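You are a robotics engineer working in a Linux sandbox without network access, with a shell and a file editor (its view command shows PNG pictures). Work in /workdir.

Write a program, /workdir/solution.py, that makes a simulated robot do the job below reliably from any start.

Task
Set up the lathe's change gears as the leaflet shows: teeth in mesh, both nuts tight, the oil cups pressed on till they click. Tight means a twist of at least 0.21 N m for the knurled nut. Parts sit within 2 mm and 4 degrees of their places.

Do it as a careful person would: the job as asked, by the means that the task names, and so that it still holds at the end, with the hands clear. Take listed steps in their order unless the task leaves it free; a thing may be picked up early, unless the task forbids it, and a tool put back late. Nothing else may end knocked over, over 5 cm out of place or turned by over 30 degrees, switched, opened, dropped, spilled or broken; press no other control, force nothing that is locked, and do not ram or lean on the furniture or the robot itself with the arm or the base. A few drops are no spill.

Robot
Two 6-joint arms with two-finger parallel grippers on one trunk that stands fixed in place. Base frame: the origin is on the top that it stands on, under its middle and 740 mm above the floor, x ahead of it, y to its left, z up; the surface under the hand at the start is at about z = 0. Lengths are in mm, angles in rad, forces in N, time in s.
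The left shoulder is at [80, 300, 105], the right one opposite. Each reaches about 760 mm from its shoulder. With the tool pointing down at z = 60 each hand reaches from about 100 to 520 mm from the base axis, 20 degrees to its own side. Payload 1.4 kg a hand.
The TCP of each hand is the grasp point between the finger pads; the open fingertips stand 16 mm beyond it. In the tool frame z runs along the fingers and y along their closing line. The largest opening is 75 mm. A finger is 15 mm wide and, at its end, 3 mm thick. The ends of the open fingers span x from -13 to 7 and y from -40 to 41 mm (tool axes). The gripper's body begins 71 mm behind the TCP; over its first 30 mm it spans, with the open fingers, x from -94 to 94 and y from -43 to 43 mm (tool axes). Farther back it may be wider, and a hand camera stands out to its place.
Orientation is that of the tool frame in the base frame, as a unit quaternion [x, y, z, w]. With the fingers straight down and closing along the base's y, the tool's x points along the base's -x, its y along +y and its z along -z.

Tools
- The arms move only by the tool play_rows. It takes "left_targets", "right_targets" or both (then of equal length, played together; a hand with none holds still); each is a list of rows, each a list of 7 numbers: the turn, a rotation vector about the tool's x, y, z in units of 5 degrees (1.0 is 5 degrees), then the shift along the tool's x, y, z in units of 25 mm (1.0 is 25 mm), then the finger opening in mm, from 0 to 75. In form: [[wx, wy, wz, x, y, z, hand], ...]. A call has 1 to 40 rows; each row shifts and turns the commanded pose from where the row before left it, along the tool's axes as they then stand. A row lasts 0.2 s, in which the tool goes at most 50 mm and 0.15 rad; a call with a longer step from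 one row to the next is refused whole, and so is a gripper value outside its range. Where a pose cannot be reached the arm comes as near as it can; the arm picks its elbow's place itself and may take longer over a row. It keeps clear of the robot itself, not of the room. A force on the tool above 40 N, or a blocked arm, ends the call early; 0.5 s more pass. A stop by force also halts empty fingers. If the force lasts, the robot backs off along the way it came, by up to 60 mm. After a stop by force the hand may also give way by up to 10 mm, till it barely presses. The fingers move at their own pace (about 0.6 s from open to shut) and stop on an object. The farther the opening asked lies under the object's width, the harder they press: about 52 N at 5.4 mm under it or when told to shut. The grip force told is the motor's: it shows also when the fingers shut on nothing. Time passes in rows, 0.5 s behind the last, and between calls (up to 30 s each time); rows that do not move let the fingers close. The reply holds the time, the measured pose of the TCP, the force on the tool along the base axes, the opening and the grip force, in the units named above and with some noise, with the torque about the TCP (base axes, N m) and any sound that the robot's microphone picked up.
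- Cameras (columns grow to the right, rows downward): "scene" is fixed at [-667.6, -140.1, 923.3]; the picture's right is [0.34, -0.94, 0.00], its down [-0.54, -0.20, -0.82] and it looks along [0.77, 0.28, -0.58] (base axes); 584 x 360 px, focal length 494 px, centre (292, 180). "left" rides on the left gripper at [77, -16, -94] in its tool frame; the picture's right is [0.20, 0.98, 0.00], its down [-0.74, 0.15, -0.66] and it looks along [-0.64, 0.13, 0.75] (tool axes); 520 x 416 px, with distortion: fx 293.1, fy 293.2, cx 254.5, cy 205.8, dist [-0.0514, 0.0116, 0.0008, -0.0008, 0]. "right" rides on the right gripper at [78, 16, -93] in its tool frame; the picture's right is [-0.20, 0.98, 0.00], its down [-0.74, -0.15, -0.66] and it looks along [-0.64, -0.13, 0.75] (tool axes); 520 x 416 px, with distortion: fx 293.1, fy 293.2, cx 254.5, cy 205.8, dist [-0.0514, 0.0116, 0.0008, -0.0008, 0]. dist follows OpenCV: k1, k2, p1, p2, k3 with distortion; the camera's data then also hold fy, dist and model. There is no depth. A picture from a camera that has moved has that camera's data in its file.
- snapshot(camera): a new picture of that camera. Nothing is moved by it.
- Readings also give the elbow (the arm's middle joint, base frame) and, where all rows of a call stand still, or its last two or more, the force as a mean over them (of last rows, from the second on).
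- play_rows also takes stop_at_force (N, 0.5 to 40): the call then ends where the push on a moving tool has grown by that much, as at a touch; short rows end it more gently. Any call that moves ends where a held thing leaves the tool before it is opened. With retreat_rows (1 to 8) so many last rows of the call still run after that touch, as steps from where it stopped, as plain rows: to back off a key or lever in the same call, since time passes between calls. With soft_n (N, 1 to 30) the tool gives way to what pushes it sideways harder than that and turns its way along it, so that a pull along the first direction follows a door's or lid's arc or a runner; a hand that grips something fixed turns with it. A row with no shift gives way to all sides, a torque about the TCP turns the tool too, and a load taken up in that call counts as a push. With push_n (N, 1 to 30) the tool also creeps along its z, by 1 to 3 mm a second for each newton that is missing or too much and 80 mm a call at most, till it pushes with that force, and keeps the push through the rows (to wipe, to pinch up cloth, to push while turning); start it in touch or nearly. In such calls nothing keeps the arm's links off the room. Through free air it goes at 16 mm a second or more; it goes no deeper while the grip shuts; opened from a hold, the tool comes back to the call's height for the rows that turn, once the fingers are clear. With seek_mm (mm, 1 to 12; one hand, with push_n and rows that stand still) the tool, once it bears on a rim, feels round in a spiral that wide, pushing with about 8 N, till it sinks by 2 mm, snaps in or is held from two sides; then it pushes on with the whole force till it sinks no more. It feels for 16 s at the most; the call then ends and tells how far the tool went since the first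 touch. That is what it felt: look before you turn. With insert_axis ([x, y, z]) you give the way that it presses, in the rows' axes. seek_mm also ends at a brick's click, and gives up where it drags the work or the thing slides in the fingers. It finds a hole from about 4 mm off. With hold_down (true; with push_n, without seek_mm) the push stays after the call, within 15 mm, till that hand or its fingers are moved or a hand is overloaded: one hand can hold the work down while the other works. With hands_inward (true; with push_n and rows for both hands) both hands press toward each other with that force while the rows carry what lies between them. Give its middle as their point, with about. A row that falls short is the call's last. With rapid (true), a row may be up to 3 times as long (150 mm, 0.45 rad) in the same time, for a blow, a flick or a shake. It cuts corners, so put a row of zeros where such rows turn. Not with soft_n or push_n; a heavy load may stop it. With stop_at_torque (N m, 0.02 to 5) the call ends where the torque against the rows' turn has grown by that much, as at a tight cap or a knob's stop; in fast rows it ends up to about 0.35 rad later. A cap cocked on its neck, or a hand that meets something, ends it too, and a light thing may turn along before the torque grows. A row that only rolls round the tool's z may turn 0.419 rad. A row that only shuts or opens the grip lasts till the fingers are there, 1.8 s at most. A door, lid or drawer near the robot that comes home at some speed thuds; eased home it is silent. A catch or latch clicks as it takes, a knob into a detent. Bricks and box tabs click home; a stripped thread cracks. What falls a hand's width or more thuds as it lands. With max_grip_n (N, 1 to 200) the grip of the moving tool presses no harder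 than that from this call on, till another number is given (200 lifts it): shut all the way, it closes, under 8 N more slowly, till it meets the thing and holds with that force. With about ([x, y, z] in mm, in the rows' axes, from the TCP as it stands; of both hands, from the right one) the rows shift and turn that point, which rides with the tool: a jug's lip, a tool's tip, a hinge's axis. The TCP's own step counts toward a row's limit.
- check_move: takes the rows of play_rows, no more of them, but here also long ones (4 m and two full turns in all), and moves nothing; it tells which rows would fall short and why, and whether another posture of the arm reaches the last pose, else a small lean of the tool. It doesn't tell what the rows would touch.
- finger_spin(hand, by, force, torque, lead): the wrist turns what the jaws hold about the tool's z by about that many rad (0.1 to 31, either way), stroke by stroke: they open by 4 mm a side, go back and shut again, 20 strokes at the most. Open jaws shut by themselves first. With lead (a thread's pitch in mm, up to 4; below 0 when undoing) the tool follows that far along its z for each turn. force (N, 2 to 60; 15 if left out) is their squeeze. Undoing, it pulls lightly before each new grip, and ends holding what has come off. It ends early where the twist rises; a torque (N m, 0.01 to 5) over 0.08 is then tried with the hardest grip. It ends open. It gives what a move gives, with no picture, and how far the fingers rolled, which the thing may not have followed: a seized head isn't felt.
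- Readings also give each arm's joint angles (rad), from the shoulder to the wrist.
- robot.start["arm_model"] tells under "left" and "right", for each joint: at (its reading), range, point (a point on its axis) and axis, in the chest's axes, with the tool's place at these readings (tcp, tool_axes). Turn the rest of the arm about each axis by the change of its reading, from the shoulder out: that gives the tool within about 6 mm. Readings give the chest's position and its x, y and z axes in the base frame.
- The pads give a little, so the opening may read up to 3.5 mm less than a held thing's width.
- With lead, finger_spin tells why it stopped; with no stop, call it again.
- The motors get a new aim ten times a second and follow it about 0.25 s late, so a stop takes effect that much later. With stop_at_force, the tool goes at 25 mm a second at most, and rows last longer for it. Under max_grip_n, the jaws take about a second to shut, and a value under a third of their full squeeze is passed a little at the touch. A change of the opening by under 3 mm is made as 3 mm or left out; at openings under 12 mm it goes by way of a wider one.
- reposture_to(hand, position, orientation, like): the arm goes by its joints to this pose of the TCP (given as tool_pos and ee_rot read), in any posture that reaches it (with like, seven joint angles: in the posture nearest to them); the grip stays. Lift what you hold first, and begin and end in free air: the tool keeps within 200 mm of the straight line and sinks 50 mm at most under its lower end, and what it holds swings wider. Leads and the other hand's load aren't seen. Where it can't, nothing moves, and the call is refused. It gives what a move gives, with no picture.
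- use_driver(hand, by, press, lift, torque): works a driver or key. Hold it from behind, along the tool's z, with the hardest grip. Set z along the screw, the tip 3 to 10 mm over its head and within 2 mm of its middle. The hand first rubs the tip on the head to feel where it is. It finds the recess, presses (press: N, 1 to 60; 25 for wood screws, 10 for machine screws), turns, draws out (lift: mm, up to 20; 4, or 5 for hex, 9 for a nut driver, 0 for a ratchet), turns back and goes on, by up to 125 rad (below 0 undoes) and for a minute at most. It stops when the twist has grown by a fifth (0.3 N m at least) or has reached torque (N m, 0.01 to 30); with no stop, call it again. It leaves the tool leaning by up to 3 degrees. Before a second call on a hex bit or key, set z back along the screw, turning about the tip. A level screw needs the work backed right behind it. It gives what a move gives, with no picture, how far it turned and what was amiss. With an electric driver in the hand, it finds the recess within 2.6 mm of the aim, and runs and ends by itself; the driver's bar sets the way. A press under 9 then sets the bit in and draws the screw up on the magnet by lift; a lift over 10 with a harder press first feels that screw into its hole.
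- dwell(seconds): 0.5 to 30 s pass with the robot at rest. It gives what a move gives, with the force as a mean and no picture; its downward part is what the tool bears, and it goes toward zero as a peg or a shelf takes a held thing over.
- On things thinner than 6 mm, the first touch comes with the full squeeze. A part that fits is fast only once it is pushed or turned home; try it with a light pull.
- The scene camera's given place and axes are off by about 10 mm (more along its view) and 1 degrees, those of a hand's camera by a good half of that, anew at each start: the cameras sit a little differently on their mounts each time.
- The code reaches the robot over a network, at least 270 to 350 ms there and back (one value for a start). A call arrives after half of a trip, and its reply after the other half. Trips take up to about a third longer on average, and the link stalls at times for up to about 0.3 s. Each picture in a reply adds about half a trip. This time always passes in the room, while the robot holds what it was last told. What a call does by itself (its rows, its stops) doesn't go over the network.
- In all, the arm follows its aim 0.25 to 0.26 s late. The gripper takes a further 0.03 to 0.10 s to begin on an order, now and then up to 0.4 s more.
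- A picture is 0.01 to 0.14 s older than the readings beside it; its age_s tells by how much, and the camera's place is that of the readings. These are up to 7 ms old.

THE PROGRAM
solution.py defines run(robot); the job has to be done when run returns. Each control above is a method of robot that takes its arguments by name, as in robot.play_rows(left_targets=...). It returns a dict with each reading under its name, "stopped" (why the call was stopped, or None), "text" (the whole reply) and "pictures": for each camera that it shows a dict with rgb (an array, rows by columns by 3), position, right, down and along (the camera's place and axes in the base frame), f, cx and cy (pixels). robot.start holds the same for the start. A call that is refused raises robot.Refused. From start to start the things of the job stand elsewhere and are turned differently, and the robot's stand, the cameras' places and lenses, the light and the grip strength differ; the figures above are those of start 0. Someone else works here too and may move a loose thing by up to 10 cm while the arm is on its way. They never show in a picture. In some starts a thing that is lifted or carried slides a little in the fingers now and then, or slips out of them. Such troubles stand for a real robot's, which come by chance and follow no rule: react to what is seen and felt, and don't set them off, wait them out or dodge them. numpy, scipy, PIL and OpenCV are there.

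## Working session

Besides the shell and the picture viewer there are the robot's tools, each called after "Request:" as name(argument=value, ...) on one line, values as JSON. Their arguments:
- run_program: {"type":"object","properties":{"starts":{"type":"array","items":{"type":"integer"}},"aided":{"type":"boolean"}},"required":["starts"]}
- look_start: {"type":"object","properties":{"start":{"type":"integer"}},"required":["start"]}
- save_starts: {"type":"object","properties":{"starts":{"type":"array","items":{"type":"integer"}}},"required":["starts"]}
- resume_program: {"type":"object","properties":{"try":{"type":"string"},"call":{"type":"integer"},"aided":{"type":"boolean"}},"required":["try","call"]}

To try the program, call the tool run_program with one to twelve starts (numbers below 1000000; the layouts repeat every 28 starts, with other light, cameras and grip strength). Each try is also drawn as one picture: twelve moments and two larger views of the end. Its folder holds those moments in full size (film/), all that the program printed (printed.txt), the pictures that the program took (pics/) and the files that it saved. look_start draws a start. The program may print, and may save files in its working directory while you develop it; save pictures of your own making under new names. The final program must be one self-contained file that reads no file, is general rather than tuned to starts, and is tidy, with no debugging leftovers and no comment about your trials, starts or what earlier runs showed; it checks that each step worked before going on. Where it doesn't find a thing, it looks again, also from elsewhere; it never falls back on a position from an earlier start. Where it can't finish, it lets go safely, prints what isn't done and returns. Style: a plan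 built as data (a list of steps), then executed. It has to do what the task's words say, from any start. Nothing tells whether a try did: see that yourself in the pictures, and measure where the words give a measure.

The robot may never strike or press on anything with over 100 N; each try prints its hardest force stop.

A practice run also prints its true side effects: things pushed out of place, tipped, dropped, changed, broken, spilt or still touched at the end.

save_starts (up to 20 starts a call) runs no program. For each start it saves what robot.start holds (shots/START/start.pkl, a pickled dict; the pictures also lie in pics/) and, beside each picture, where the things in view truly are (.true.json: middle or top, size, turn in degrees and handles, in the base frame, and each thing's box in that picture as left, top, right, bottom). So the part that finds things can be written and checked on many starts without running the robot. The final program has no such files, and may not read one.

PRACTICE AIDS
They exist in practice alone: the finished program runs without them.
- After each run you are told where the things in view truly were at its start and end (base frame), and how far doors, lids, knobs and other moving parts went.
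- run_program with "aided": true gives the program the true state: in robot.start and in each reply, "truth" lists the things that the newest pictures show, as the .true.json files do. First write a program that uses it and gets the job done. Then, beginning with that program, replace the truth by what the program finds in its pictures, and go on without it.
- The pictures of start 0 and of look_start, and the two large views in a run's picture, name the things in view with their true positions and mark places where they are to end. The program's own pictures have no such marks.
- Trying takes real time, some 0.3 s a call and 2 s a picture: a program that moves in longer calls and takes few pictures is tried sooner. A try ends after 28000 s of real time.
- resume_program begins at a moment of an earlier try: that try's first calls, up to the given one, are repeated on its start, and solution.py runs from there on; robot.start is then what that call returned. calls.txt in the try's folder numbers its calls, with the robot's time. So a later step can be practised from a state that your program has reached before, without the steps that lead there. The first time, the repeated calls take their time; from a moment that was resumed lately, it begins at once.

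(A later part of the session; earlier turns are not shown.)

```bash
cd /workdir && cat src/02_kit.py src/03_picture.py
```

```text
# ---------------------------------------------------------------- the things

@dataclass(frozen=True)
class Kind:
    """The shape of one sort of thing, standing on z = 0 (mm)."""
    name: str
    colour: str
    rounds: tuple = ()      # upright cylinders: x, radius, bottom, top, bore radius
    slab: tuple = ()        # bottom, top, then for each end: x, half width, corner radius
    teeth: int = 0          # cut into the first of the rounds
    grip: tuple = ()        # width between the pads, lowest height for the fingertips
    mass: float = 0.02      # kg

    @property
    def height(self):
        return max([top for _, _, _, top, _ in self.rounds] + list(self.slab[1:2]))

    @property
    def radius(self):
        return float(np.hypot(*self.slab[3][:2])) if self.slab else self.rounds[0][1]

    @property
    def girth(self):
        """The radius of the largest circle inside its outline."""
        return self.slab[3][1] if self.slab else self.radius

    @property
    def middle(self):
        return UP * (self.slab[1] if self.slab else self.height / 2)


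MODULE = 2.5
STUDS = {"A": -70.6, "B": -7.6, "C": 55.4}      # along the plate
TIPS = {"A": 105.7, "B": 91.5, "C": 105.7}


def gear(name, colour, teeth, mass):
    rounds = (0, (teeth + 2) * MODULE / 2 - 0.2, 1, 12.5, 0), (0, 14.9, 12.5, 23.7, 9)
    return Kind(name, colour, rounds, teeth=teeth, grip=(30, 14.5), mass=mass)


def stud(name, neck):
    x, top = STUDS[name], TIPS[name]
    return (x, 15.5, 16.5, 18.7, 0), (x, 5.9, 18.7, 71, 0), (x, 4.9, 71, neck, 0), (x, 3.45, neck, top, 0)


PLATE = Kind("gear plate", "teal", stud("A", 89.6) + stud("B", 81.4) + stud("C", 89.6),
             slab=(1.7, 16.5, (-112.6, 50.5, 20.3), (112.2, 56.8, 30.5)))
BUSHING = Kind("bushing", "bronze", ((0, 13.8, 1, 3.4, 6.1), (0, 8.8, 3.4, 50.8, 6.1)), grip=(17.6, 26), mass=0.06)
STEEL = gear("steel gear", "steel", 18, 0.18)
IRON = gear("iron gear", "black", 32, 0.5)
BRASS = gear("brass gear", "brass", 16, 0.16)
FIBER = gear("fiber gear", "fiber", 34, 0.11)
SPACER = Kind("spacer", "blue", ((0, 13.8, 1, 23.7, 9),), grip=(27.5, 14))
BAR = Kind("tie bar", "red", tuple((x, 5, 8, 8, 5) for x in (-63, 0, 63)),
           slab=(0.8, 8, (-80, 12, 0.1), (80, 12, 0.1)), grip=(24, 1), mass=0.2)
WASHER = Kind("washer", "steel", ((0, 12.9, 1, 3.9, 5.2),), grip=(25.6, -2))
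NUT = Kind("knurled nut", "grey", ((0, 15.7, 1, 14.1, 5.1),), grip=(31.2, 3), mass=0.06)
CUP = Kind("oil cup", "brass", ((0, 6.8, 1, 17.7, 0),), grip=(14, 7))
ROLLING = BUSHING, SPACER, CUP      # these may come to lie on their side
LEAFLET = Kind("leaflet", "white", slab=(-40, 0, (-213, 150, 0.1), (213, 150, 0.1)))
LEAFLET_LEAN = pose((0, 75, 130), turn([np.radians(60), 0, 0]))     # the sheet, from the middle of its foot
MAST = Kind("the robot's mast", "", ((0, 53, 0, 46, 0), (0, 46, 46, 65, 0), (0, 38, 65, 100, 0), (0, 27, 100, 800, 0)))
RACK_TOP = 15.0
RACK = Kind("rack", "", slab=(0, 6, (-160, 23, 0.1), (160, 23, 0.1)))
RIB = Kind("rib of the rack", "", slab=(0, RACK_TOP, (-6, 23, 0.1), (6, 23, 0.1)))


def ring(x, radius, z, angles):
    """Points of a level circle, with its direction at each."""
    cos, sin = np.cos(angles), np.sin(angles)
    return np.c_[x + radius * cos, radius * sin, z + 0 * cos], np.c_[-sin, cos, 0 * cos]


def stroke(start, end, count):
    """Points of a straight edge, with its direction at each."""
    start, end = np.asarray(start, float), np.asarray(end, float)
    along = (np.arange(count)[:, None] + 0.5) / count
    return start + (end - start) * along, np.tile(unit(end - start), (count, 1))


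def slab_corners(slab, z):
    corners, (back, front) = [], slab[2:]
    for quarter, ((x, width, radius), side) in enumerate(((front, 1), (back, 1), (back, -1), (front, -1))):
        angles = (quarter + np.linspace(0.05, 0.95, 7 if radius > 1 else 1)) * np.pi / 2
        corners.append(ring(x - np.sign(x) * radius, radius, z, angles)[0] + [0, side * (width - radius), 0])
    return np.vstack(corners)


def tooth_edges(kind):
    """The flanks and tips of the teeth round the upper face; a tooth points along x."""
    _, tip, _, face, _ = kind.rounds[0]
    middles = np.arange(kind.teeth) * 2 * np.pi / kind.teeth
    edges = [ring(0, tip, face, middles)]
    for side in (1, -1):
        points, across = ring(0, tip - MODULE, face, middles + side * 0.47 * np.pi / kind.teeth)
        edges.append((points, unit(points * [1, 1, 0]) * 0.94 - side * across * 0.34))
    return edges


def outline(kind, eye, teeth):
    """Points and directions of the edges that may show from an eye given in the thing's own frame."""
    edges = tooth_edges(kind) if teeth and kind.teeth else []
    for x, radius, bottom, top, bore in kind.rounds[bool(kind.teeth):]:
        facing = np.arctan2(eye[1], eye[0] - x)
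        angles = facing + np.linspace(0, 2 * np.pi, 24 if radius > 6 or bore else 10, endpoint=False)
        end = top if eye[2] > (top + bottom) / 2 else bottom
        edges.append(ring(x, radius, end, angles))
        if 0 < bore < radius:
            edges.append(ring(x, bore, end, angles))
        if top - bottom > 3:
            edges.append(ring(x, radius, top + bottom - end, angles))
        if top - bottom > 5:
            half = np.arccos(min(0.99, radius / np.hypot(eye[0] - x, eye[1])))
            for foot in ring(x, radius, 0, facing + np.array([half, -half]))[0]:
                edges.append(stroke(foot + UP * bottom, foot + UP * top, int(min(3 + (top - bottom) / 4, 10))))
    for z in kind.slab[:2]:
        corners = slab_corners(kind.slab, z)
        for start, end in zip(corners, np.roll(corners, -1, axis=0)):
            length = np.linalg.norm(end - start)
            if length > 1:
                edges.append(stroke(start, end, int(np.clip(length / 5, 1, 26))))
    return np.vstack([e[0] for e in edges]), np.vstack([e[1] for e in edges])


@functools.cache
def solids(kind):
    """Clouds of points whose hulls make up the thing."""
    angles = np.linspace(0, 2 * np.pi, 16, endpoint=False)
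    clouds = [np.vstack([slab_corners(kind.slab, z) for z in kind.slab[:2]])] if kind.slab else []
    for number, (x, radius, bottom, top, _) in enumerate(() if kind.slab else kind.rounds):
        radius -= 1.5 * bool(kind.teeth and not number)
        clouds.append(np.vstack([ring(x, radius, z, angles)[0] for z in (bottom, top)]))
    return clouds


def stands(frame):
    return frame[2, 2] > 0.7


def lies(frame):
    return abs(frame[2, 2]) <= 0.7


def pointing(frame):
    """The direction in which the top of a lying part points."""
    return np.arctan2(frame[1, 2], frame[0, 2])


def underside(kind, frame):
    """The height of a part's lowest point."""
    return apply(frame, np.vstack(solids(kind)))[:, 2].min() - max(frame[2, 2], 0)


def laid(kind, middle, heading, level=0.0):
    """A round part lying on a level, with its middle over a point and its top toward a heading."""
    droop = (kind.rounds[0][1] - kind.rounds[-1][1]) / kind.height
    frame = pose(middle, turn(UP * heading) @ turn([0, np.pi / 2 + droop, 0])) @ pose(-kind.middle)
    return shifted(frame, UP * (level - underside(kind, frame)))


def end_for_end(kind, frame):
    return frame @ pose(2 * kind.middle, turn([np.pi, 0, 0]))


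def crossing(starts, ways, low, high):
    """The stretch of each ray (0 at its start, 1 at its end) that lies between two levels."""
    ways = np.where(np.abs(ways) < 1e-6, 1e-6, ways)
    first, second = (low - starts) / ways, (high - starts) / ways
    return np.maximum(np.minimum(first, second), 0), np.minimum(np.maximum(first, second), 1)


def hides(kind, frame, points, eye, slack):
    """Which points the thing hides from the eye, when grown by slack."""
    starts, eye = apply(inverse(frame), points), apply(inverse(frame), eye)
    ways, hidden = eye - starts, np.zeros(len(points), bool)
    for number, (x, radius, bottom, top, _) in enumerate(kind.rounds):
        radius -= 2.25 * MODULE * bool(kind.teeth and not number and slack < 0)
        enter, leave = crossing(starts[:, 2], ways[:, 2], bottom - min(slack, 0), top + slack)
        flat, level = starts[:, :2] - [x, 0], ways[:, :2]
        nearest = np.clip(-(flat * level).sum(1) / ((level ** 2).sum(1) + 1e-9), enter, leave)
        hidden |= (leave > enter) & (top > bottom) & (
            np.linalg.norm(flat + nearest[:, None] * level, axis=1) < radius + slack)
    if kind.slab:
        enter, leave = crossing(starts[:, 2], ways[:, 2], kind.slab[0] - min(slack, 0), kind.slab[1] + slack)
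        corners = slab_corners(kind.slab, 0)
        outward = unit(np.cross(np.roll(corners, -1, axis=0) - corners, UP))
        enters, leaves = crossing(starts @ outward.T, ways @ outward.T, -1e4, (corners * outward).sum(1) + slack)
        hidden |= np.minimum(leave, leaves.min(1)) > np.maximum(enter, enters.max(1))
    return hidden


# ---------------------------------------------------------------- pictures

# Ranges of log(red / green), log(blue / green) and log brightness, each less that of the wooden top.
COLOURS = {
    "teal": ((-2, -0.27), (0.08, 0.4), (-1.6, 0.5)),
    "blue": ((-2, -0.19), (0.29, 2), (-2.2, 0.5)),
    "red": ((0.4, 3), (0.03, 0.6), (-2, 0.5)),
    "fiber": ((0.11, 0.42), (-0.2, 0.13), (-2.2, 0.3)),
    "bronze": ((0.13, 0.8), (-3, -0.25), (-2.2, 1)),
    "brass": ((-0.08, 0.26), (-3, -0.25), (-2, 1)),
    "gleam": ((-0.08, 0.8), (-3, -0.17), (0.0, 2)),
    "steel": ((-0.24, -0.04), (0.11, 0.38), (-0.95, 1.5)),
    "black": ((-0.24, -0.02), (0.1, 0.44), (-4, -0.6)),
    "grey": ((-0.24, -0.02), (0.1, 0.44), (-4, -0.05)),
    "white": ((-0.25, -0.04), (0.12, 0.5), (0.05, 2)),
}
WOOD = np.array([0.12, -0.25, 4.9])


def tints(rgb):
    logs = np.log(cv2.GaussianBlur(rgb.astype(np.float32), (0, 0), 1.0) + 6)
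    return np.dstack([logs[..., 0] - logs[..., 1], logs[..., 2] - logs[..., 1], logs.mean(2)])


def camera_of(data):
    """The pose that a picture reports for its camera."""
    axes = np.array([data["right"], data["down"], data["along"]]).T
    return pose(data["position"], Rotation.from_matrix(axes).as_matrix())


class Picture:
    """One picture, with the place of its camera and a mask of what is not hidden by the hand."""

    def __init__(self, data, camera):
        self.rgb, self.camera = np.asarray(data["rgb"]), camera
        self.focal = np.array([data["f"], data.get("fy", data["f"])])
        self.centre = np.array([data["cx"], data["cy"]])
        self.dist = np.array(data.get("dist", np.zeros(5)), float)
        self.clear = np.ones(self.rgb.shape[:2], bool)
        self.tints, self.wood, self.stains = tints(self.rgb), np.zeros(3), {}
        root = np.sqrt(self.rgb.astype(np.float32) + 4) * 22
        self.sharp, self.soft = (cv2.GaussianBlur(root, (0, 0), blur) for blur in (0.6, 1.2))

    @property
    def eye(self):
        return self.camera[:3, 3]

    def depth(self, points):
        return (points - self.eye) @ self.camera[:3, 2]

    def project(self, points):
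        local = (np.atleast_2d(points) - self.eye) @ self.camera[:3, :3]
        x, y = np.clip(local[:, :2] / np.maximum(local[:, 2:], 1), -2.5, 2.5).T
        k1, k2, p1, p2 = self.dist[:4]
        square = x * x + y * y
        scale = 1 + k1 * square + k2 * square ** 2
        return np.c_[x * scale + 2 * p1 * x * y + p2 * (square + 2 * x * x),
                     y * scale + 2 * p2 * x * y + p1 * (square + 2 * y * y)] * self.focal + self.centre

    def on_level(self, pixels, z):
        """Where the rays of these pixels meet a level plane; far off if they do not."""
        flat = (np.atleast_2d(pixels) - self.centre) / self.focal
        flat = cv2.undistortPoints(flat[None].astype(np.float64), np.eye(3), self.dist).reshape(-1, 2)
        rays = np.c_[flat, np.ones(len(flat))] @ self.camera[:3, :3].T
        return self.eye + rays * ((z - self.eye[2]) / np.minimum(rays[:, 2], -1e-3))[:, None]

    def frames(self, points):
        pixels = self.project(points)
        inside = (pixels > 4) & (pixels < np.array(self.clear.shape[::-1]) - 5)
        return inside.all(1) & (self.depth(np.atleast_2d(points)) > 30)

    def shows(self, points):
        inside = self.frames(points)
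        column, row = np.round(self.project(points)[inside]).astype(int).T
        inside[inside] = self.clear[row, column]
        return inside

    def cover(self, clouds, grow):
        """Masks the hulls of clouds of points."""
        mask = np.zeros(self.clear.shape, np.uint8)
        for cloud in clouds:
            if (self.depth(cloud) > 10).all():
                cv2.fillConvexPoly(mask, cv2.convexHull(np.round(self.project(cloud)).astype(np.int32)), 1)
        self.clear &= cv2.dilate(mask, np.ones((2 * grow + 1,) * 2, np.uint8)) == 0

    def cover_balls(self, balls):
        mask, depths = np.zeros(self.clear.shape, np.uint8), self.depth(balls[:, :3])
        for pixel, depth, radius in zip(self.project(balls[:, :3]), depths, balls[:, 3]):
            if depth > 1.5 * radius:
                cv2.circle(mask, np.round(pixel).astype(int).tolist(), int(self.focal[0] * radius / depth), 1, -1)
        self.clear &= mask == 0

    def wood_tint(self):
        """The middle tint of what looks like the wooden top; None if little does."""
        tint = self.tints[::4, ::4][self.clear[::4, ::4]]
        wooden = (tint[:, 0] > 0.02) & (tint[:, 0] < 0.3) & (tint[:, 1] < -0.1) & (tint[:, 1] > -0.5)
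        return np.median(tint[wooden], axis=0) if wooden.mean() > 0.15 else None

    def stain(self, colour):
        """How well each pixel agrees with a colour, from 0 to 1."""
        if colour not in self.stains:
            agreement = np.ones(self.clear.shape, np.float32)
            for values, (low, high), soft in zip(np.moveaxis(self.tints - self.wood, 2, 0),
                                                 COLOURS[colour], (0.08, 0.1, 0.3)):
                agreement *= np.clip(np.minimum(values - low, high - values) / soft + 0.5, 0, 1)
            if colour in ("bronze", "brass"):       # with the streaks of glare on them
                agreement = cv2.morphologyEx(np.maximum(agreement, self.stain("gleam")), cv2.MORPH_CLOSE,
                                             cv2.getStructuringElement(cv2.MORPH_ELLIPSE, (11, 11)))
            self.stains[colour] = agreement
        return self.stains[colour]

    def sample(self, colour, points):
        """How well the picture agrees with a colour at points; 0 where it does not show them."""
        shown, values = self.shows(points), np.zeros(len(points), np.float32)
        column, row = np.round(self.project(points[shown])).astype(int).T
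        values[shown] = self.stain(colour)[row, column]
        return values

    def brightness(self, points):
        column, row = np.round(self.project(points)).astype(int).T
        return self.tints[row, column, 2]

    def edges(self, pixels, normals, reach, brighter=False):
        """The offset along each normal of the most likely edge, and whether there is one."""
        span = np.ceil(reach.max()) + 1
        steps = np.arange(-span, span + 0.1, 0.5)
        places = (pixels[:, None] + steps[None, :, None] * normals[:, None]).astype(np.float32)
        values = cv2.remap(self.sharp if span < 8 else self.soft, places[..., 0], places[..., 1],
                           cv2.INTER_LINEAR, borderMode=cv2.BORDER_REPLICATE)
        change = values[:, 2:] - values[:, :-2]
        slope = np.maximum(change.sum(2), 0) / np.sqrt(3) if brighter else np.linalg.norm(change, axis=2)
        peak = (slope[:, 1:-1] >= slope[:, 2:]) & (slope[:, 1:-1] > slope[:, :-2])
        merit = np.sqrt(slope[:, 1:-1]) * peak * np.exp(-(steps[2:-2] / reach[:, None]) ** 2)
        best, each = merit.argmax(1) + 1, np.arange(len(pixels))
        before, at, after = (slope[each, best + k] for k in (-1, 0, 1))
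        offset = steps[best + 1] + np.clip(0.25 * (before - after) / np.minimum(before - 2 * at + after, -1e-6), -0.5, 0.5)
        return offset, (at > 6) & peak.any(1) & (np.abs(offset) < reach + 0.5)


def match(picture, kind, frame, reach):
    """Slides a thing's silhouette over the pixels of its colour: the best score, and the frame there."""
    clouds = [apply(frame, cloud) for cloud in solids(kind)]
    if min(picture.depth(cloud).min() for cloud in clouds) < 20:
        return 0.0, frame
    hulls = [picture.project(cloud) for cloud in clouds]
    low, high = np.vstack(hulls).min(0), np.vstack(hulls).max(0)
    scale = min(1.0, 48 / (high - low).max())
    rim = int(np.clip(0.14 * (high - low).min() * scale, 2, 5))
    corner = np.floor(low - (rim + 1) / scale)
    size = np.ceil((high - corner) * scale).astype(int) + rim + 2
    inside = np.zeros(size[::-1], np.uint8)
    for hull in hulls:
        cv2.fillConvexPoly(inside, cv2.convexHull(np.round((hull - corner) * scale * 8).astype(np.int32)), 1, shift=3)
    around = cv2.dilate(inside, cv2.getStructuringElement(cv2.MORPH_ELLIPSE, (2 * rim + 1,) * 2)) - inside
    room = int(reach * scale * picture.focal[0] / picture.depth(frame[:3, 3])) + 2
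    window = np.c_[np.eye(2) * scale, room - corner * scale]
    clear = cv2.warpAffine(picture.clear.astype(np.float32), window, tuple(size + 2 * room))
    stain = cv2.warpAffine(picture.stain(kind.colour), window, tuple(size + 2 * room)) * clear
    inner, outer = (cv2.matchTemplate(stain, part, cv2.TM_CCORR)
                    / np.maximum(cv2.matchTemplate(clear, part, cv2.TM_CCORR), share * part.sum())
                    for part, share in ((inside.astype(np.float32), 0.7), (around.astype(np.float32), 0.3)))
    _, score, _, best = cv2.minMaxLoc(inner - outer)
    middle = apply(frame, kind.middle)
    pixel = picture.project(middle) + (np.array(best) - room) / scale
    return score, shifted(frame, picture.on_level(pixel, middle[2])[0] - middle)


def blots(picture, kind, reach):
    """The places on the table, within reach of the camera, that have a blot of this kind's colour and size."""
    steps = np.arange(-reach, reach + 1, 3.0)
    places = grid(steps, steps, kind.height / 2) + picture.eye * [1, 1, 0]
    plan = picture.sample(kind.colour, places).reshape(len(steps), -1)
    contrast = cv2.GaussianBlur(plan, (0, 0), kind.radius / 7) - cv2.GaussianBlur(plan, (0, 0), kind.radius / 2)
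    peaks = (contrast > 0.18) & (contrast == cv2.dilate(contrast, np.ones((int(kind.radius / 3) * 2 + 3,) * 2)))
    return [upright(x, y) for x, y, _ in places[peaks.ravel()][np.argsort(-contrast[peaks])[:12]]]


def vote(pictures, colour, inside, outside, around, reaches):
    """Places a large thing so that its inside points have its colour and its outside points have not.

    It is sought within reaches (x, y, yaw) of a frame. Returns the best frame and its score.
    """
    points = np.vstack([inside, outside])
    gain = np.r_[np.full(len(inside), 1 / len(inside)), np.full(len(outside), -1 / len(outside))]
    chance = np.r_[np.full(len(inside), 0.3), np.zeros(len(outside))]
    random = np.random.default_rng(0)
    guesses = random.uniform(-1, 1, (4000, 3)) * reaches
    for step in (30, 20, 12, 8, 4, 2, 1):
        flat = (points[:, 0] + 1j * points[:, 1]) * np.exp(1j * guesses[:, 2:]) + guesses[:, :1] + 1j * guesses[:, 1:2]
        places = apply(around, np.c_[flat.real.ravel(), flat.imag.ravel(), np.tile(points[:, 2], len(guesses))])
        scores = np.zeros(len(guesses))
        for picture in pictures:
            values, shown = (each.reshape(flat.shape) for each in (picture.sample(colour, places), picture.shows(places)))
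            scores += ((values - chance) * shown) @ gain
        best = guesses[np.argsort(-scores)[:30]]
        guesses = np.vstack([best] + [best + random.normal(size=best.shape) * [step, step, step / 150] for _ in range(16)])
        guesses = np.clip(guesses, np.negative(reaches), reaches)
    return around @ upright(*best[0, :2], 0, best[0, 2]), scores.max()


def grid(xs, ys, z):
    return np.stack(np.meshgrid(xs, ys, [z], indexing="ij"), axis=-1).reshape(-1, 3).astype(float)


def vote_plate(pictures, around, reach):
    along = np.linspace(-95, 95, 7)
    outside = np.vstack([grid(along, (-72, 72), 8), grid((-130, 130), (-35, 0, 35), 8)])
    return vote(pictures, PLATE.colour, grid(along, (-40, -20, 20, 40), 16.5), outside, around, (reach, reach, 1.7))


def vote_bar(pictures, around, reach):
    along = np.linspace(-72, 72, 8)
    outside = np.vstack([grid(along, (-24, 24), 19), grid((-92, 92), (-6, 0, 6), 19)])
    return vote(pictures, BAR.colour, grid(along, (-7, 7), 22), outside, around, (reach, reach, 1.7))


def vote_leaflet(pictures, around):
    along = np.linspace(-200, 200, 9)
    inside = apply(LEAFLET_LEAN, grid(along, (-140, -90, -30), 0))
    outside = np.vstack([apply(LEAFLET_LEAN, grid((-228, 228), np.linspace(-145, -80, 5), 0)), grid(along, (-15, -40), 0)])
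    return vote(pictures, LEAFLET.colour, inside, outside, around, (200, 100, 0.5))


def nudged(frame, twist):
    """The frame after a turn about its origin and a shift, both in the base's axes."""
    return pose(frame[:3, 3] + twist[3:], turn(twist[:3]) @ frame[:3, :3])


def nudge_between(first, second):
    return np.r_[turn_of(second[:3, :3] @ first[:3, :3].T), second[:3, 3] - first[:3, 3]]


@dataclass
class Fit:
    """Where a picture shows a thing, how surely, and what share of its edges were found."""
    frame: np.ndarray
    information: np.ndarray
    pull: np.ndarray
    quality: float
    count: int


def fit_edges(picture, edges_of, frame, spread, reaches, brighter=False):
    """Moves a frame, within its spread, until its edges lie on those of the picture."""
    start, stiffness = frame, np.linalg.inv(spread)
    for reach in reaches:
        points, directions = edges_of(frame)
        if len(points) < 6:
            return Fit(start, np.zeros((6, 6)), np.zeros(6), 0.0, 0)
        pixels = picture.project(points)
        along = unit(picture.project(points + 0.1 * directions) - pixels)
        normals = np.c_[along[:, 1], -along[:, 0]]
        slopes = np.column_stack([((picture.project(points + 0.1 * axis) - pixels) * normals).sum(1) * 10
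                                  for axis in np.eye(3)])
        slopes = np.c_[np.cross(points - frame[:3, 3], slopes), slopes]
        offsets, found = picture.edges(pixels, normals, np.full(len(points), float(reach)), brighter)
        step, drift = np.zeros(6), nudge_between(start, frame)
        for width in (reach / 2, reach / 3, reach / 4):
            weights = found / (1 + ((offsets - slopes @ step) / width) ** 2) / (0.7 + reach / 5) ** 2
            information = slopes.T @ (weights[:, None] * slopes)
            step = np.linalg.solve(information + stiffness, slopes.T @ (weights * offsets) - stiffness @ drift)
        frame = nudged(frame, step)
    left = offsets - slopes @ step
    return Fit(frame, information, slopes.T @ (weights * left), np.mean(found & (np.abs(left) < 0.7)), len(points))


def fit_thing(picture, kind, frame, spread, reaches, others=(), teeth=False, shows=None):
    """Fits a thing's outline, less what it, the hand and the others (kind, frame) hide."""
    def edges_of(frame):
        points, directions = outline(kind, apply(inverse(frame), picture.eye), teeth)
        points, directions = apply(frame, points), directions @ frame[:3, :3].T
        shown = (shows or picture.shows)(points) & ~hides(kind, frame, points, picture.eye, -0.1)
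        for other, place in others:
            shown[shown] = ~hides(other, place, points[shown], picture.eye, 1.0)
        return points[shown], directions[shown]
    return fit_edges(picture, edges_of, frame, spread, reaches)


def fit_best(picture, kind, starts, spread, reaches, others=(), shows=None):
    """The best fit of a thing from several starting frames; a gear's teeth are fitted last."""
    def best(starts, spread, reaches, teeth):
        fits = [fit_thing(picture, kind, start, spread, reaches, others, teeth, shows) for start in starts]
        return max(fits, key=lambda fit: fit.quality * fit.count / (fit.count + 10))
    fit = best(starts, spread, reaches, False)
    if not kind.teeth:
        return fit
    spin = np.r_[fit.frame[:3, 2], 0, 0, 0] * 0.1
    phases = [fit.frame @ upright(0, 0, 0, phase * 2 * np.pi / kind.teeth) for phase in np.arange(-3, 3) / 6]
    return best(phases, spread + np.outer(spin, spin), (5, 4, 3, 2, 2), True)


def spread_of(lean, yaw, level, height):
    return np.diag(np.array([lean, lean, yaw, level, level, height]) ** 2)


# ---------------------------------------------------------------- the hand in its own camera

FINGER = np.array([(8.2, 2.3, 15.8), (9.1, 6.7, -12.9), (10, 20.7, -48.8), (10, 24, -75), (-46, 0, -75),
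                   (-46.3, 1.4, -35.6), (-5.9, -0.3, 14.1), (6.5, 0, 16.2)])
FINGER_EDGES = ((0, 1, 10), (1, 2, 12), (7, 0, 2), (5, 6, 16), (6, 7, 4))


def finger_corners(gap, side):
    return (FINGER + [0, gap / 2, 0]) * [1, side, 1]


def find_mount(picture, gap):
    """The camera's pose in the frame of the fingers, from a picture whose camera is given in that frame."""
    def edges_of(frame):
        edges = []
        for side, (first, last, count) in itertools.product((1, -1), FINGER_EDGES):
            start, end = finger_corners(gap, side)[[first, last][::side]]
            edges.append(stroke(0.88 * start + 0.12 * end, 0.12 * start + 0.88 * end, count))
        return apply(frame, np.vstack([e[0] for e in edges])), np.vstack([e[1] for e in edges]) @ frame[:3, :3].T
    lever = np.block([[np.eye(3), np.zeros((3, 3))], [skew(picture.eye), np.eye(3)]])
    spread = lever @ spread_of(0.02, 0.02, 12, 12) @ lever.T
    starts = [np.zeros(3)] + [picture.camera[:3, axis] * 8 * way for axis in (0, 1) for way in (1, -1)]
    best = max((fit_edges(picture, edges_of, pose(start), spread, (30, 20, 12, 8, 5, 3, 2, 2), brighter=True)
                for start in starts), key=lambda fit: fit.quality)
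    return inverse(best.frame) @ picture.camera, best.quality


def mask_hand(picture, tool, gap):
    corners = [apply(tool, finger_corners(gap, side)) for side in (1, -1)]
    picture.cover([finger[part] for finger in corners for part in ([0, 1, 5, 6, 7], [1, 2, 3, 4, 5])], grow=3)
    picture.clear[picture.clear.shape[0] * 5 // 6:] = False


def before_fingers(points, eye, gap):
    """Which points (tool frame) lie in front of the fingers or in sight between them."""
    share = np.maximum((11 - points[:, 0]) / (eye[0] - points[:, 0]), 0)
    passing = points[:, 1] + share * (eye[1] - points[:, 1])
    return (points[:, 0] > 11) | (np.maximum(np.abs(points[:, 1]), np.abs(passing)) < gap / 2 - 0.5)
```

```bash
cd /workdir && cat src/06_arm.py src/08_route.py src/04_room.py src/05_belief.py
```

```text
# ---------------------------------------------------------------- one arm

class Failure(Exception):
    """A step did not work."""


class Stopped(Failure):
    """The robot ended a move early."""


class Arm:
    """An arm with its camera: where it truly is, and how to move it there."""

    FRICTION = np.array([0.0035, 0.0035, 0.0035, 0.0105, 0.008, 0.0075])        # rad, without load
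    TRAIL = np.array([0, 0, 0, 0.6, 0.6, 0.6])      # rows by which a joint is slower than the first three
    FINEST = np.array([0.001, 0.0015, 0.002, 0.002, 0.002, 0.004])
    PLAY = (0.002, 0.0025, 0.0025, 0.003, 0.003, 0.003)
    STIFFNESS = np.array([85, 85, 85, 42, 13, 15])      # N m / rad

    def __init__(self, robot, side, belief):
        self.robot, self.side, self.belief = robot, side, belief
        self.chain = Chain(robot.start["arm_model"][side], np.array(robot.start["chest position"]))
        self.offsets, self.play_slot = belief.add([0.015] * 3 + [0.05] * 3), belief.add(self.PLAY)
        self.sag, self.load_sag = belief.add([0.003, 0.005, 0.02, 0.02]), belief.add([0.003, 0.004, 0.01, 0.01])
        self.stand, self.wrist = belief.add([0.015] * 3 + [12] * 3), belief.add([0.04] * 3 + [4] * 3)
        self.held, self.in_hand, self.width = None, np.eye(4), 0.0
        # Whatever the joints' errors, the readings place the hand about right in the middle of its reach.
        middle = pose(self.chain.base * [1, 1, 0] + (330, 0, 60), hand_axes(0, 0))
        self.q = self.chain.joints(middle)
        belief.learn(self.slopes(middle[:3, 3])[3:], np.zeros((3, 3)), np.eye(3) / 4 ** 2, np.zeros(3))
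        self.read(robot.start)
        self.command, self.push, self.opening = self.q.copy(), 0.0, min(self.gap, 75.0)
        self.told_mount = inverse(self.chain.forward(self.q)) @ camera_of(robot.start["pictures"][side])
        self.mount, self.practised, self.resting, self.clicks = self.told_mount, False, False, 0
        self.rest_bearing, self.rest_height = self.bearing(self.tool[:3, 3]), max(self.tool[2, 3], 160)

    def read(self, reply):
        told = pose(reply[self.side + "_tool_pos"], Rotation.from_quat(reply[self.side + "_ee_rot"]).as_matrix())
        q = self.chain.joints(told)
        self.q = np.array(reply[self.side + "_joint angles"])[Chain.MOVING] if q is None else q
        self.gap, self.reply = reply[self.side + "_finger_gap"], reply

    # ---- where it truly is

    def torques(self, q):
        """What the arm's own weight and its load put on joints two to five (N m)."""
        tool, points, axes = self.chain.links(q)
        middles = np.array([points[1] + points[2], points[2] + points[3], 2 * points[4], points[5] + tool[:3, 3]]) / 2
        levers = np.cross(np.vstack([middles, tool[:3, 3]])[None] - points[1:5, None], UP * -0.0098)
        moments = np.einsum("jmk,jk->jm", levers, axes[1:5])
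        carried = np.array([[1, 1, 0.5, 0.8], [0, 1, 0.5, 0.8], [0, 0, 0.5, 0.8], [0, 0, 0, 0.8]])
        return (moments[:, :4] * carried).sum(1), moments[:, 4] * (self.held.kind.mass if self.held else 0)

    def bend(self, q):
        mean, (own, load) = self.belief.mean, self.torques(q)
        return mean[self.offsets] + np.r_[0, mean[self.sag] * own + mean[self.load_sag] * load, 0]

    def footing(self):
        foot = pose(self.chain.base)
        return twisted(foot, self.belief.mean[self.stand]) @ inverse(foot)

    def tool_at(self, q):
        return self.footing() @ twisted(self.chain.forward(q + self.bend(q)), self.belief.mean[self.wrist])

    @property
    def tool(self):
        return self.tool_at(self.q + self.belief.mean[self.play_slot])

    def joints_for(self, tool):
        """The readings at which the fingers truly stand at this pose; None if out of reach."""
        flange = inverse(self.footing()) @ tool @ inverse(twisted(np.eye(4), self.belief.mean[self.wrist]))
        bent = self.chain.joints(flange)
        return None if bent is None else bent - self.bend(bent - self.belief.mean[self.offsets])

    def slopes(self, origin):
        """How the hand's pose, taken about a point, changes with each number of the belief."""
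        def screws(axes, points):
            return np.vstack([axes.T, np.cross(axes, origin - points).T])

        def body(frame):
            return np.hstack([screws(frame[:3, :3].T, frame[:3, 3]), np.vstack([np.zeros((3, 3)), frame[:3, :3]])])
        _, points, axes = self.chain.links(self.q + self.bend(self.q))
        joints, (own, load) = screws(axes, points), self.torques(self.q)
        slopes = np.zeros((6, len(self.belief.mean)))
        slopes[:, self.offsets] = slopes[:, self.play_slot] = joints
        slopes[:, self.sag], slopes[:, self.load_sag] = joints[:, 1:5] * own, joints[:, 1:5] * load
        slopes[:, self.stand], slopes[:, self.wrist] = body(pose(self.chain.base)), body(self.tool)
        return slopes

    def balls(self, q, gap, loaded=True):
        """The hand, what it holds and the forearm, at these readings."""
        tool, points, axes = self.chain.links(q + self.bend(q))
        footing = self.footing()
        tool, points = footing @ twisted(tool, self.belief.mean[self.wrist]), apply(footing, points)
        parts = [placed(tool, hand_balls(gap, np.sign(self.mount[1, 3]))), balls_along(points[2], points[3], 45),
                 np.r_[points[4], 50][None]]
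        if self.held and loaded:
            parts.append(placed(tool @ self.in_hand, thing_balls(self.held.kind)))
        return np.vstack(parts)

    def blocks(self):
        """The whole arm as it stands, as something to keep away from."""
        tool, points, _ = self.chain.links(self.q)
        rods = [(points[1], points[2], 45), (points[2], points[3], 45), (points[4], apply(tool, (-44, 0, -60)), 60),
                apply(tool, [(-20, 0, -70), (0, 0, 5)]).tolist() + [45], apply(tool, [(0, 0, -120), (85, 0, -105)]).tolist() + [40]]
        return [rod(*each) for each in rods]

    def bearing(self, point):
        """The direction in which a point lies from the arm's base."""
        return np.arctan2(point[1] - self.chain.base[1], point[0] - self.chain.base[0])

    def distance(self, point):
        return np.linalg.norm(point[:2] - self.chain.base[:2])

    # ---- its camera

    def find_mount(self, data):
        """Learns from the fingers in a picture how the camera sits; tells whether they showed well."""
        mount, quality = find_mount(Picture(data, self.told_mount), self.gap)
        if quality > 0.5:
            self.mount = mount
        return quality > 0.5

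    def snapshot(self):
        data = self.robot.snapshot(camera=self.side)["pictures"][self.side]
        q = self.chain.joints(camera_of(data) @ inverse(self.told_mount))
        self.q = self.q if q is None else q
        return data

    def develop(self, data):
        picture = Picture(data, self.tool @ self.mount)
        mask_hand(picture, self.tool, self.gap)
        return picture

    # ---- moving

    def row(self, twist):
        return [float(value) for value in np.r_[twist[:3] / np.radians(5), twist[3:] / 25, self.opening]]

    def play(self, path, then_open=None, **options):
        """Commands a row for each set of joint angles, more where one is too far, and then an opening."""
        self.resting = False
        path = [self.command] + [q for start, end in zip([self.command, *path], path)
                                 for q in self.steps(start, end, 48, 0.147)]
        rows = [self.row(twist_between(self.chain.forward(a), self.chain.forward(b))) for a, b in zip(path, path[1:])]
        if then_open is not None:
            self.opening = float(np.clip(then_open, 0, 75))
            rows, path = rows + [self.row(np.zeros(6))], path + path[-1:]
        for first in range(0, len(rows), 40):
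            try:
                self.read(self.robot.play_rows(**{self.side + "_targets": rows[first:first + 40]}, **options))
            except self.robot.Refused as refusal:
                raise Failure(f"a move was refused: {refusal}") from refusal
            self.belief.forget(self.play_slot, self.PLAY)
            self.command = np.array(path[:first + 41][-1])
            self.clicks += len(re.findall("heard.*(snap|click)", self.reply["text"]))
            if self.reply["stopped"]:
                self.command, self.push = self.q.copy(), 0.0
                raise Stopped(self.reply["stopped"])

    def give(self, q, force):
        """How far the soft joints must be sent beyond q to press with a force (N, base axes)."""
        tool, points, axes = self.chain.links(q)
        return np.cross(axes, tool[:3, 3] - points) @ force / 1000 / self.STIFFNESS

    def bearing_down(self, q, push):
        """The same for carrying the load and pushing down."""
        return self.give(q, UP * ((9.8 * self.held.kind.mass if self.held else 0.0) - push))

    def dead_band(self, q):
        """By how much friction keeps each joint behind its command."""
        return self.FRICTION + 0.0022 * np.r_[0, np.abs(sum(self.torques(q))[:2]), 0, 0, 0]

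    def steps(self, start, end, pace, swing):
        """Rows' worth of joint angles from one set to another, each at most pace mm and swing rad."""
        tools = [self.chain.forward(q) for q in np.linspace(start, end, 5)]
        twists = np.array([twist_between(a, b) for a, b in zip(tools, tools[1:])]) * 4
        count = int(np.linalg.norm(twists.reshape(-1, 2, 3) / [[swing], [pace]], axis=2).max()) + 1
        return list(np.linspace(start, end, count + 1)[1:])

    def go(self, stations, pace=30.0, push=0.0, free=True, **options):
        """Moves through sets of joint angles, leading each joint by its friction; free tells that nothing is touched."""
        lead, aims, exact = np.zeros(6), [], pace < 25
        for start, end in zip([self.q, *stations], stations):
            lead = np.where(np.abs(end - start) > self.FINEST, np.sign(end - start), lead)
            path = self.steps(start, end, pace, min(0.14, pace / 120))
            beyond = lead * self.dead_band(end) + self.bearing_down(end, push)
            aims += [q + beyond + self.TRAIL * (path[0] - start) * exact for q in path]
        self.push = push
        self.play(aims + [stations[-1] + beyond], **options)
        if free:
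            self.track_command(stations[-1] - self.q, lead, exact)

    def lean(self, q, push):
        """Presses down with a force (N) on what the hand touches at these joint angles."""
        self.push = push
        self.play([q + self.bearing_down(q, push)] * 2)

    def track_command(self, shortfall, lead, exact):
        """What friction does not explain of a shortfall shows that the command is not where it was thought to be."""
        doubt = (np.where(lead, 0.35, 1.3) * self.dead_band(self.q) + 0.003) * (1 if exact else 2.5)
        self.command -= shortfall - np.clip(shortfall, -doubt, doubt) * (1 - 0.3 * np.abs(lead) * exact)

    def within_reach(self, tool, margin=0.03):
        """The readings for a pose, or None if it is too near the arm's limits."""
        q = self.joints_for(tool)
        return q if self.chain.margin(q) >= margin else None

    def reach(self, tool):
        q = self.within_reach(tool, 0.0)
        if q is None:
            raise Failure(f"the {self.side} hand cannot reach {np.round(tool[:3, 3])}")
        return q

    def line(self, end, start=None):
        """Joint angles along a straight line of the hand."""
        start = self.tool if start is None else start
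        twist = nudge_between(start, end)
        count = int(max(np.linalg.norm(twist[3:]) / 25, np.linalg.norm(twist[:3]) / 0.2)) + 1
        return [self.reach(nudged(start, twist * (k + 1) / count)) for k in range(count)]

    def settle(self, tool, within, height_within):
        """Nudges the hand until it stands at a pose, urging on the joints that stick."""
        urge = np.zeros(6)
        for attempt in range(5):
            miss = nudge_between(self.tool_at(self.q), tool) * [30, 30, 15, 1, 1, within / height_within]
            if np.linalg.norm(miss) < within * (1 + 0.15 * attempt):
                break
            before, goal = self.q, self.reach(tool)
            self.go([goal + urge], pace=6.0)
            stuck = (np.abs(self.q - before) < 0.3 * np.abs(goal - before)) & (np.abs(goal - self.q) > self.FINEST)
            urge = stuck * (urge + (0.1 * self.dead_band(goal) + 0.001) * np.sign(goal - before))

    @property
    def holds(self):
        """Whether the fingers are shut on something as wide as what they went for."""
        return self.opening == 0 and -4 < self.gap - self.width < 2.5

    def release(self, opening):
        """Stops pushing and opens the fingers."""
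        self.push = 0.0
        self.play([self.q], then_open=opening)


# ---------------------------------------------------------------- ways through the room

class Router:
    """Finds clear ways for one arm among the things as they now stand."""

    LEVEL = 118.0       # nothing but the leaflet and the robot stands as high
    # Ways to get up there within the arm's reach: lean outward (rad) and shift outward (mm).
    EXITS = ((0, 0), (0.15, 0), (0, -50), (0.3, 0), (0, 50), (0.15, -110), (0.5, 0), (0.15, 90), (0.3, -200), (0.4, 130))

    def __init__(self, bench, arm, but=None, alone=False):
        self.arm = arm
        blocks = [block for shape in bench.shapes(but) for block in blocks_of(*shape)]
        for other in bench.arms:
            blocks += [] if other is arm else stand_blocks(other) + ([] if alone else other.blocks())
        self.room, self.body = Room(blocks), Room(stand_blocks(arm) + TRUNK)
        self.doubt = 0 if arm.practised else 12

    def clearance(self, q, gap, loaded=True):
        """How far the arm keeps from the things, the table and the robot's own keep-out zone."""
        balls = self.arm.balls(q, gap, loaded)
        wide = placed(self.arm.chain.forward(q), hand_balls(75, np.sign(self.arm.mount[1, 3])))
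        large = balls[balls[:, 3] > 5]
        return min(self.room.clearance(balls), (large[:, 2] - large[:, 3]).min() + 6, self.body.clearance(wide) + 5)

    def clear(self, stations, gap, margin):
        return all(self.clearance(q, gap) >= margin for q in stations)

    def lowest(self, q, gap):
        balls = self.arm.balls(q, gap)
        return (balls[:, 2] - balls[:, 3]).min()

    def exits(self, q, gap):
        """Up to three clear ways from q to the travelling level, the plainest first."""
        arm, tool, found = self.arm, self.arm.tool_at(q), []
        rise = self.LEVEL + self.doubt - self.lowest(q, gap)
        if rise < 3:
            return [[q]]
        margin = min(5, self.clearance(q, gap) - 1)
        outward, knee = direction(arm.bearing(tool[:3, 3])), shifted(tool, UP * min(rise / 2, 15))
        for lean, shift in self.EXITS:
            top = nudged(tool, np.r_[np.cross(outward, UP) * lean, outward * shift + UP * (rise + 30 * lean)])
            if arm.within_reach(top) is not None:
                with contextlib.suppress(Failure):
                    way = [q] + (arm.line(knee, tool) if arm.within_reach(knee) is not None else [])
                    way += arm.line(top, arm.tool_at(way[-1]))
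                    if self.clear(way[1:], gap, margin):
                        found.append(way)
            if len(found) == 3:
                break
        return found

    def crossing(self, stations, gap):
        """Whether the joints may sweep from station to station at the travelling level."""
        margin = min(10 + self.doubt, self.clearance(stations[0], gap) - 1, self.clearance(stations[-1], gap) - 1)
        for start, end in zip(stations, stations[1:]):
            count = int(np.abs((end - start) * [500, 400, 300, 200, 200, 120]).max() / 20) + 1
            for q in np.linspace(start, end, count + 1)[1:]:
                if self.clearance(q, gap) < margin or self.lowest(q, gap) < self.LEVEL - 10:
                    return False
        return True

    def detours(self, start, end):
        """Stations between two others: none, or with the hand drawn in and up."""
        yield []
        for radius, z, tilt in ((210, 200, 0.35), (155, 190, 0.2), (150, 175, 0.05)):
            for shares in ((0.5,), (0, 1)):
                bearings = [self.arm.chain.signs[0] * (start[0] + (end[0] - start[0]) * share) for share in shares]
                stations = [self.arm.within_reach(lookout(self.arm, bearing, radius, z, tilt)) for bearing in bearings]
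                yield stations if all(q is not None for q in stations) else []

    def route(self, goal, gap):
        """Stations from where the arm is to the goal; None if there is no clear way."""
        arm, end = self.arm, self.arm.tool_at(goal)
        if np.linalg.norm((end - arm.tool)[:2, 3]) < 50 and np.abs(goal - arm.q).max() < 0.7:
            with contextlib.suppress(Failure):
                way = arm.line(end)
                if self.clear(way, gap, min(5, self.clearance(arm.q, gap) - 1, self.clearance(goal, gap) - 1)):
                    return way
        ways = list(itertools.product(self.exits(arm.q, gap), self.exits(goal, gap)))
        for choices in zip(*(self.detours(out[-1], back[-1]) for out, back in ways)):
            for (out, back), vias in zip(ways, choices):
                if self.crossing([out[-1], *vias, back[-1]], gap):
                    return out[1:] + vias + back[::-1]
        return None

    def travel(self, tools, margin=4.0):
        """Goes to the first of these poses that has a clear way to it; tells whether one had."""
        gap = max(self.arm.gap, self.arm.opening)
        for tool in tools:
            goal = self.arm.within_reach(tool)
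            if goal is not None and self.clearance(goal, gap) >= margin + self.doubt:
                way = self.route(goal, gap)
                if way:
                    self.arm.go(way)
                    return True
        return False


def stand_blocks(arm):
    foot = arm.chain.base * [1, 1, 0]
    return [(pose(foot + UP * 75), (0, 0, 75, 63)), (pose(foot + UP * 4), (38, 105, 4, 0))]


TRUNK = [(pose(UP * 75), (0, 0, 75, 42))]


def views(arm, point, distance, turns=(0, 0.4, -0.4, 0.8, -0.8, 1.3, -1.3), tilts=(0.22, 0.05, 0.45, 0.7, 0.95, -0.25)):
    """Poses from which the hand's camera sees a point in front of its fingers."""
    for turned, tilt in sorted(itertools.product(turns, tilts),
                               key=lambda pair: turns.index(pair[0]) + tilts.index(pair[1])):
        axes = hand_axes(arm.bearing(point) + turned, tilt)
        yield pose(point - axes[:, 2] * distance, axes)


def lookout(arm, bearing, radius, z, tilt):
    return pose(arm.chain.base * [1, 1, 0] + direction(bearing) * radius + UP * z, hand_axes(bearing, tilt))


# ---------------------------------------------------------------- room to move

def balls_along(start, end, radius):
    """A row of overlapping balls: x, y, z, radius."""
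    count = int(np.linalg.norm(np.subtract(end, start)) / (1.3 * radius)) + 2
    return np.c_[np.linspace(start, end, count), np.full(count, radius)]


# Sections of a finger: z, half thickness, far edge, near edge.
FINGER_SECTIONS = ((14, 1.8, -7, 7), (8, 2.3, -12, 8), (1, 2.7, -18, 9), (-7, 3.2, -24, 9), (-16, 4.5, -31, 9),
                   (-27, 6.5, -39, 9), (-40, 9, -49, 10), (-60, 13, -95, 10))
FINGER_BALLS = np.vstack([balls_along((far + half, half, z), (near - half, half, z), half)
                          for z, half, far, near in FINGER_SECTIONS])
BODY_BALLS = np.vstack([balls_along((-74, y, -92), (-5, y, -92), 23) for y in (-21, 21)]
                       + [balls_along((-44, 0, -115), (-44, 0, -185), 31)])
CAMERA_BALLS = np.vstack([[(85, 16, -103, 21)], balls_along((0, 0, -125), (72, 14, -118), 13)])


def hand_balls(gap, camera_side):
    """The hand in its own frame. Parts far from the fingertips are less sure, and so made larger."""
    finger = FINGER_BALLS + [0, gap / 2, 0, 0]
    balls = np.vstack([finger, finger * [1, -1, 1, 1], BODY_BALLS, CAMERA_BALLS * [1, camera_side, 1, 1]])
    balls[:, 3] += 0.05 * (14 - balls[:, 2])
    return balls


def placed(frame, balls):
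    return np.c_[apply(frame, balls[:, :3]), balls[:, 3]]


@functools.cache
def thing_balls(kind):
    points = outline(kind, UP * 1000, teeth=False)[0][::2] if kind.slab else np.vstack(solids(kind))
    return np.c_[points, np.full(len(points), 2.0)]


def blocks_of(kind, frame):
    """A thing as rounded blocks: the frame of the middle, then three half sides and the corner radius."""
    blocks = [(frame @ pose((x, 0, (top + bottom) / 2)), (0, 0, (top - bottom) / 2, radius))
              for x, radius, bottom, top, _ in kind.rounds if top > bottom]
    if kind.slab:
        bottom, top, (_, _, corner), (length, width, _) = kind.slab
        blocks.append((frame @ pose(UP * (top + bottom) / 2), (length - corner, width - corner, (top - bottom) / 2, corner)))
    return blocks


def rod(start, end, radius):
    """A round block from one point to another."""
    way = np.subtract(end, start)
    axes = Rotation.align_vectors([way], [UP])[0].as_matrix()
    return pose(np.add(start, end) / 2, axes), (0, 0, np.linalg.norm(way) / 2 + radius / 3, radius)


class Room:
    """Blocks to keep away from."""

    def __init__(self, blocks):
        self.inward = np.array([inverse(frame)[:3] for frame, _ in blocks])
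        self.sizes = np.array([size for _, size in blocks], float)

    def clearance(self, balls):
        """The least distance between the balls and the blocks."""
        local = self.inward[:, :, :3] @ balls[:, :3].T + self.inward[:, :, 3:]
        beyond = np.abs(local) - self.sizes[:, :3, None]
        sideways = np.hypot(*np.maximum(beyond[:, :2], 0).swapaxes(0, 1)) - self.sizes[:, 3:]
        return (np.hypot(np.maximum(sideways, 0), np.maximum(beyond[:, 2], 0)) - balls[:, 3]).min()


# ---------------------------------------------------------------- what is believed

class Belief:
    """One Kalman filter over the errors of both arms and the places of all things."""

    def __init__(self):
        self.mean, self.spread = np.zeros(0), np.zeros((0, 0))

    def add(self, sigmas):
        slot = slice(len(self.mean), len(self.mean) + len(sigmas))
        self.mean, self.spread = np.pad(self.mean, (0, len(sigmas))), np.pad(self.spread, (0, len(sigmas)))
        self.forget(slot, sigmas)
        return slot

    def forget(self, slot, sigmas):
        self.mean[slot] = self.spread[slot] = self.spread[:, slot] = 0
        self.spread[slot, slot] = np.diag(np.square(sigmas))

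    def learn(self, slopes, noise, information, pull):
        shared = self.spread @ slopes.T
        gain = shared @ np.linalg.inv(np.eye(len(pull)) + information @ (slopes @ shared + noise))
        self.mean += gain @ pull
        self.spread -= gain @ information @ shared.T
        self.spread = (self.spread + self.spread.T) / 2


class Thing:
    """A thing on the table, in a hand or on the plate."""

    RESTING = (0.003, 0.003, 0.2, 20, 20, 0.3)
    UNSURE = (0.003, 0.003, 0.3, 50, 50, 0.3)

    def __init__(self, belief, kind, frame, sigmas=RESTING):
        self.belief, self.kind, self.anchor = belief, kind, frame
        self.trust, self.seen_from, self.tried = 0.0, np.inf, []
        self.slot = belief.add(sigmas)

    @property
    def frame(self):
        return nudged(self.anchor, self.belief.mean[self.slot])

    def put(self, frame, sigmas=RESTING):
        self.anchor = frame
        self.belief.forget(self.slot, sigmas)
```

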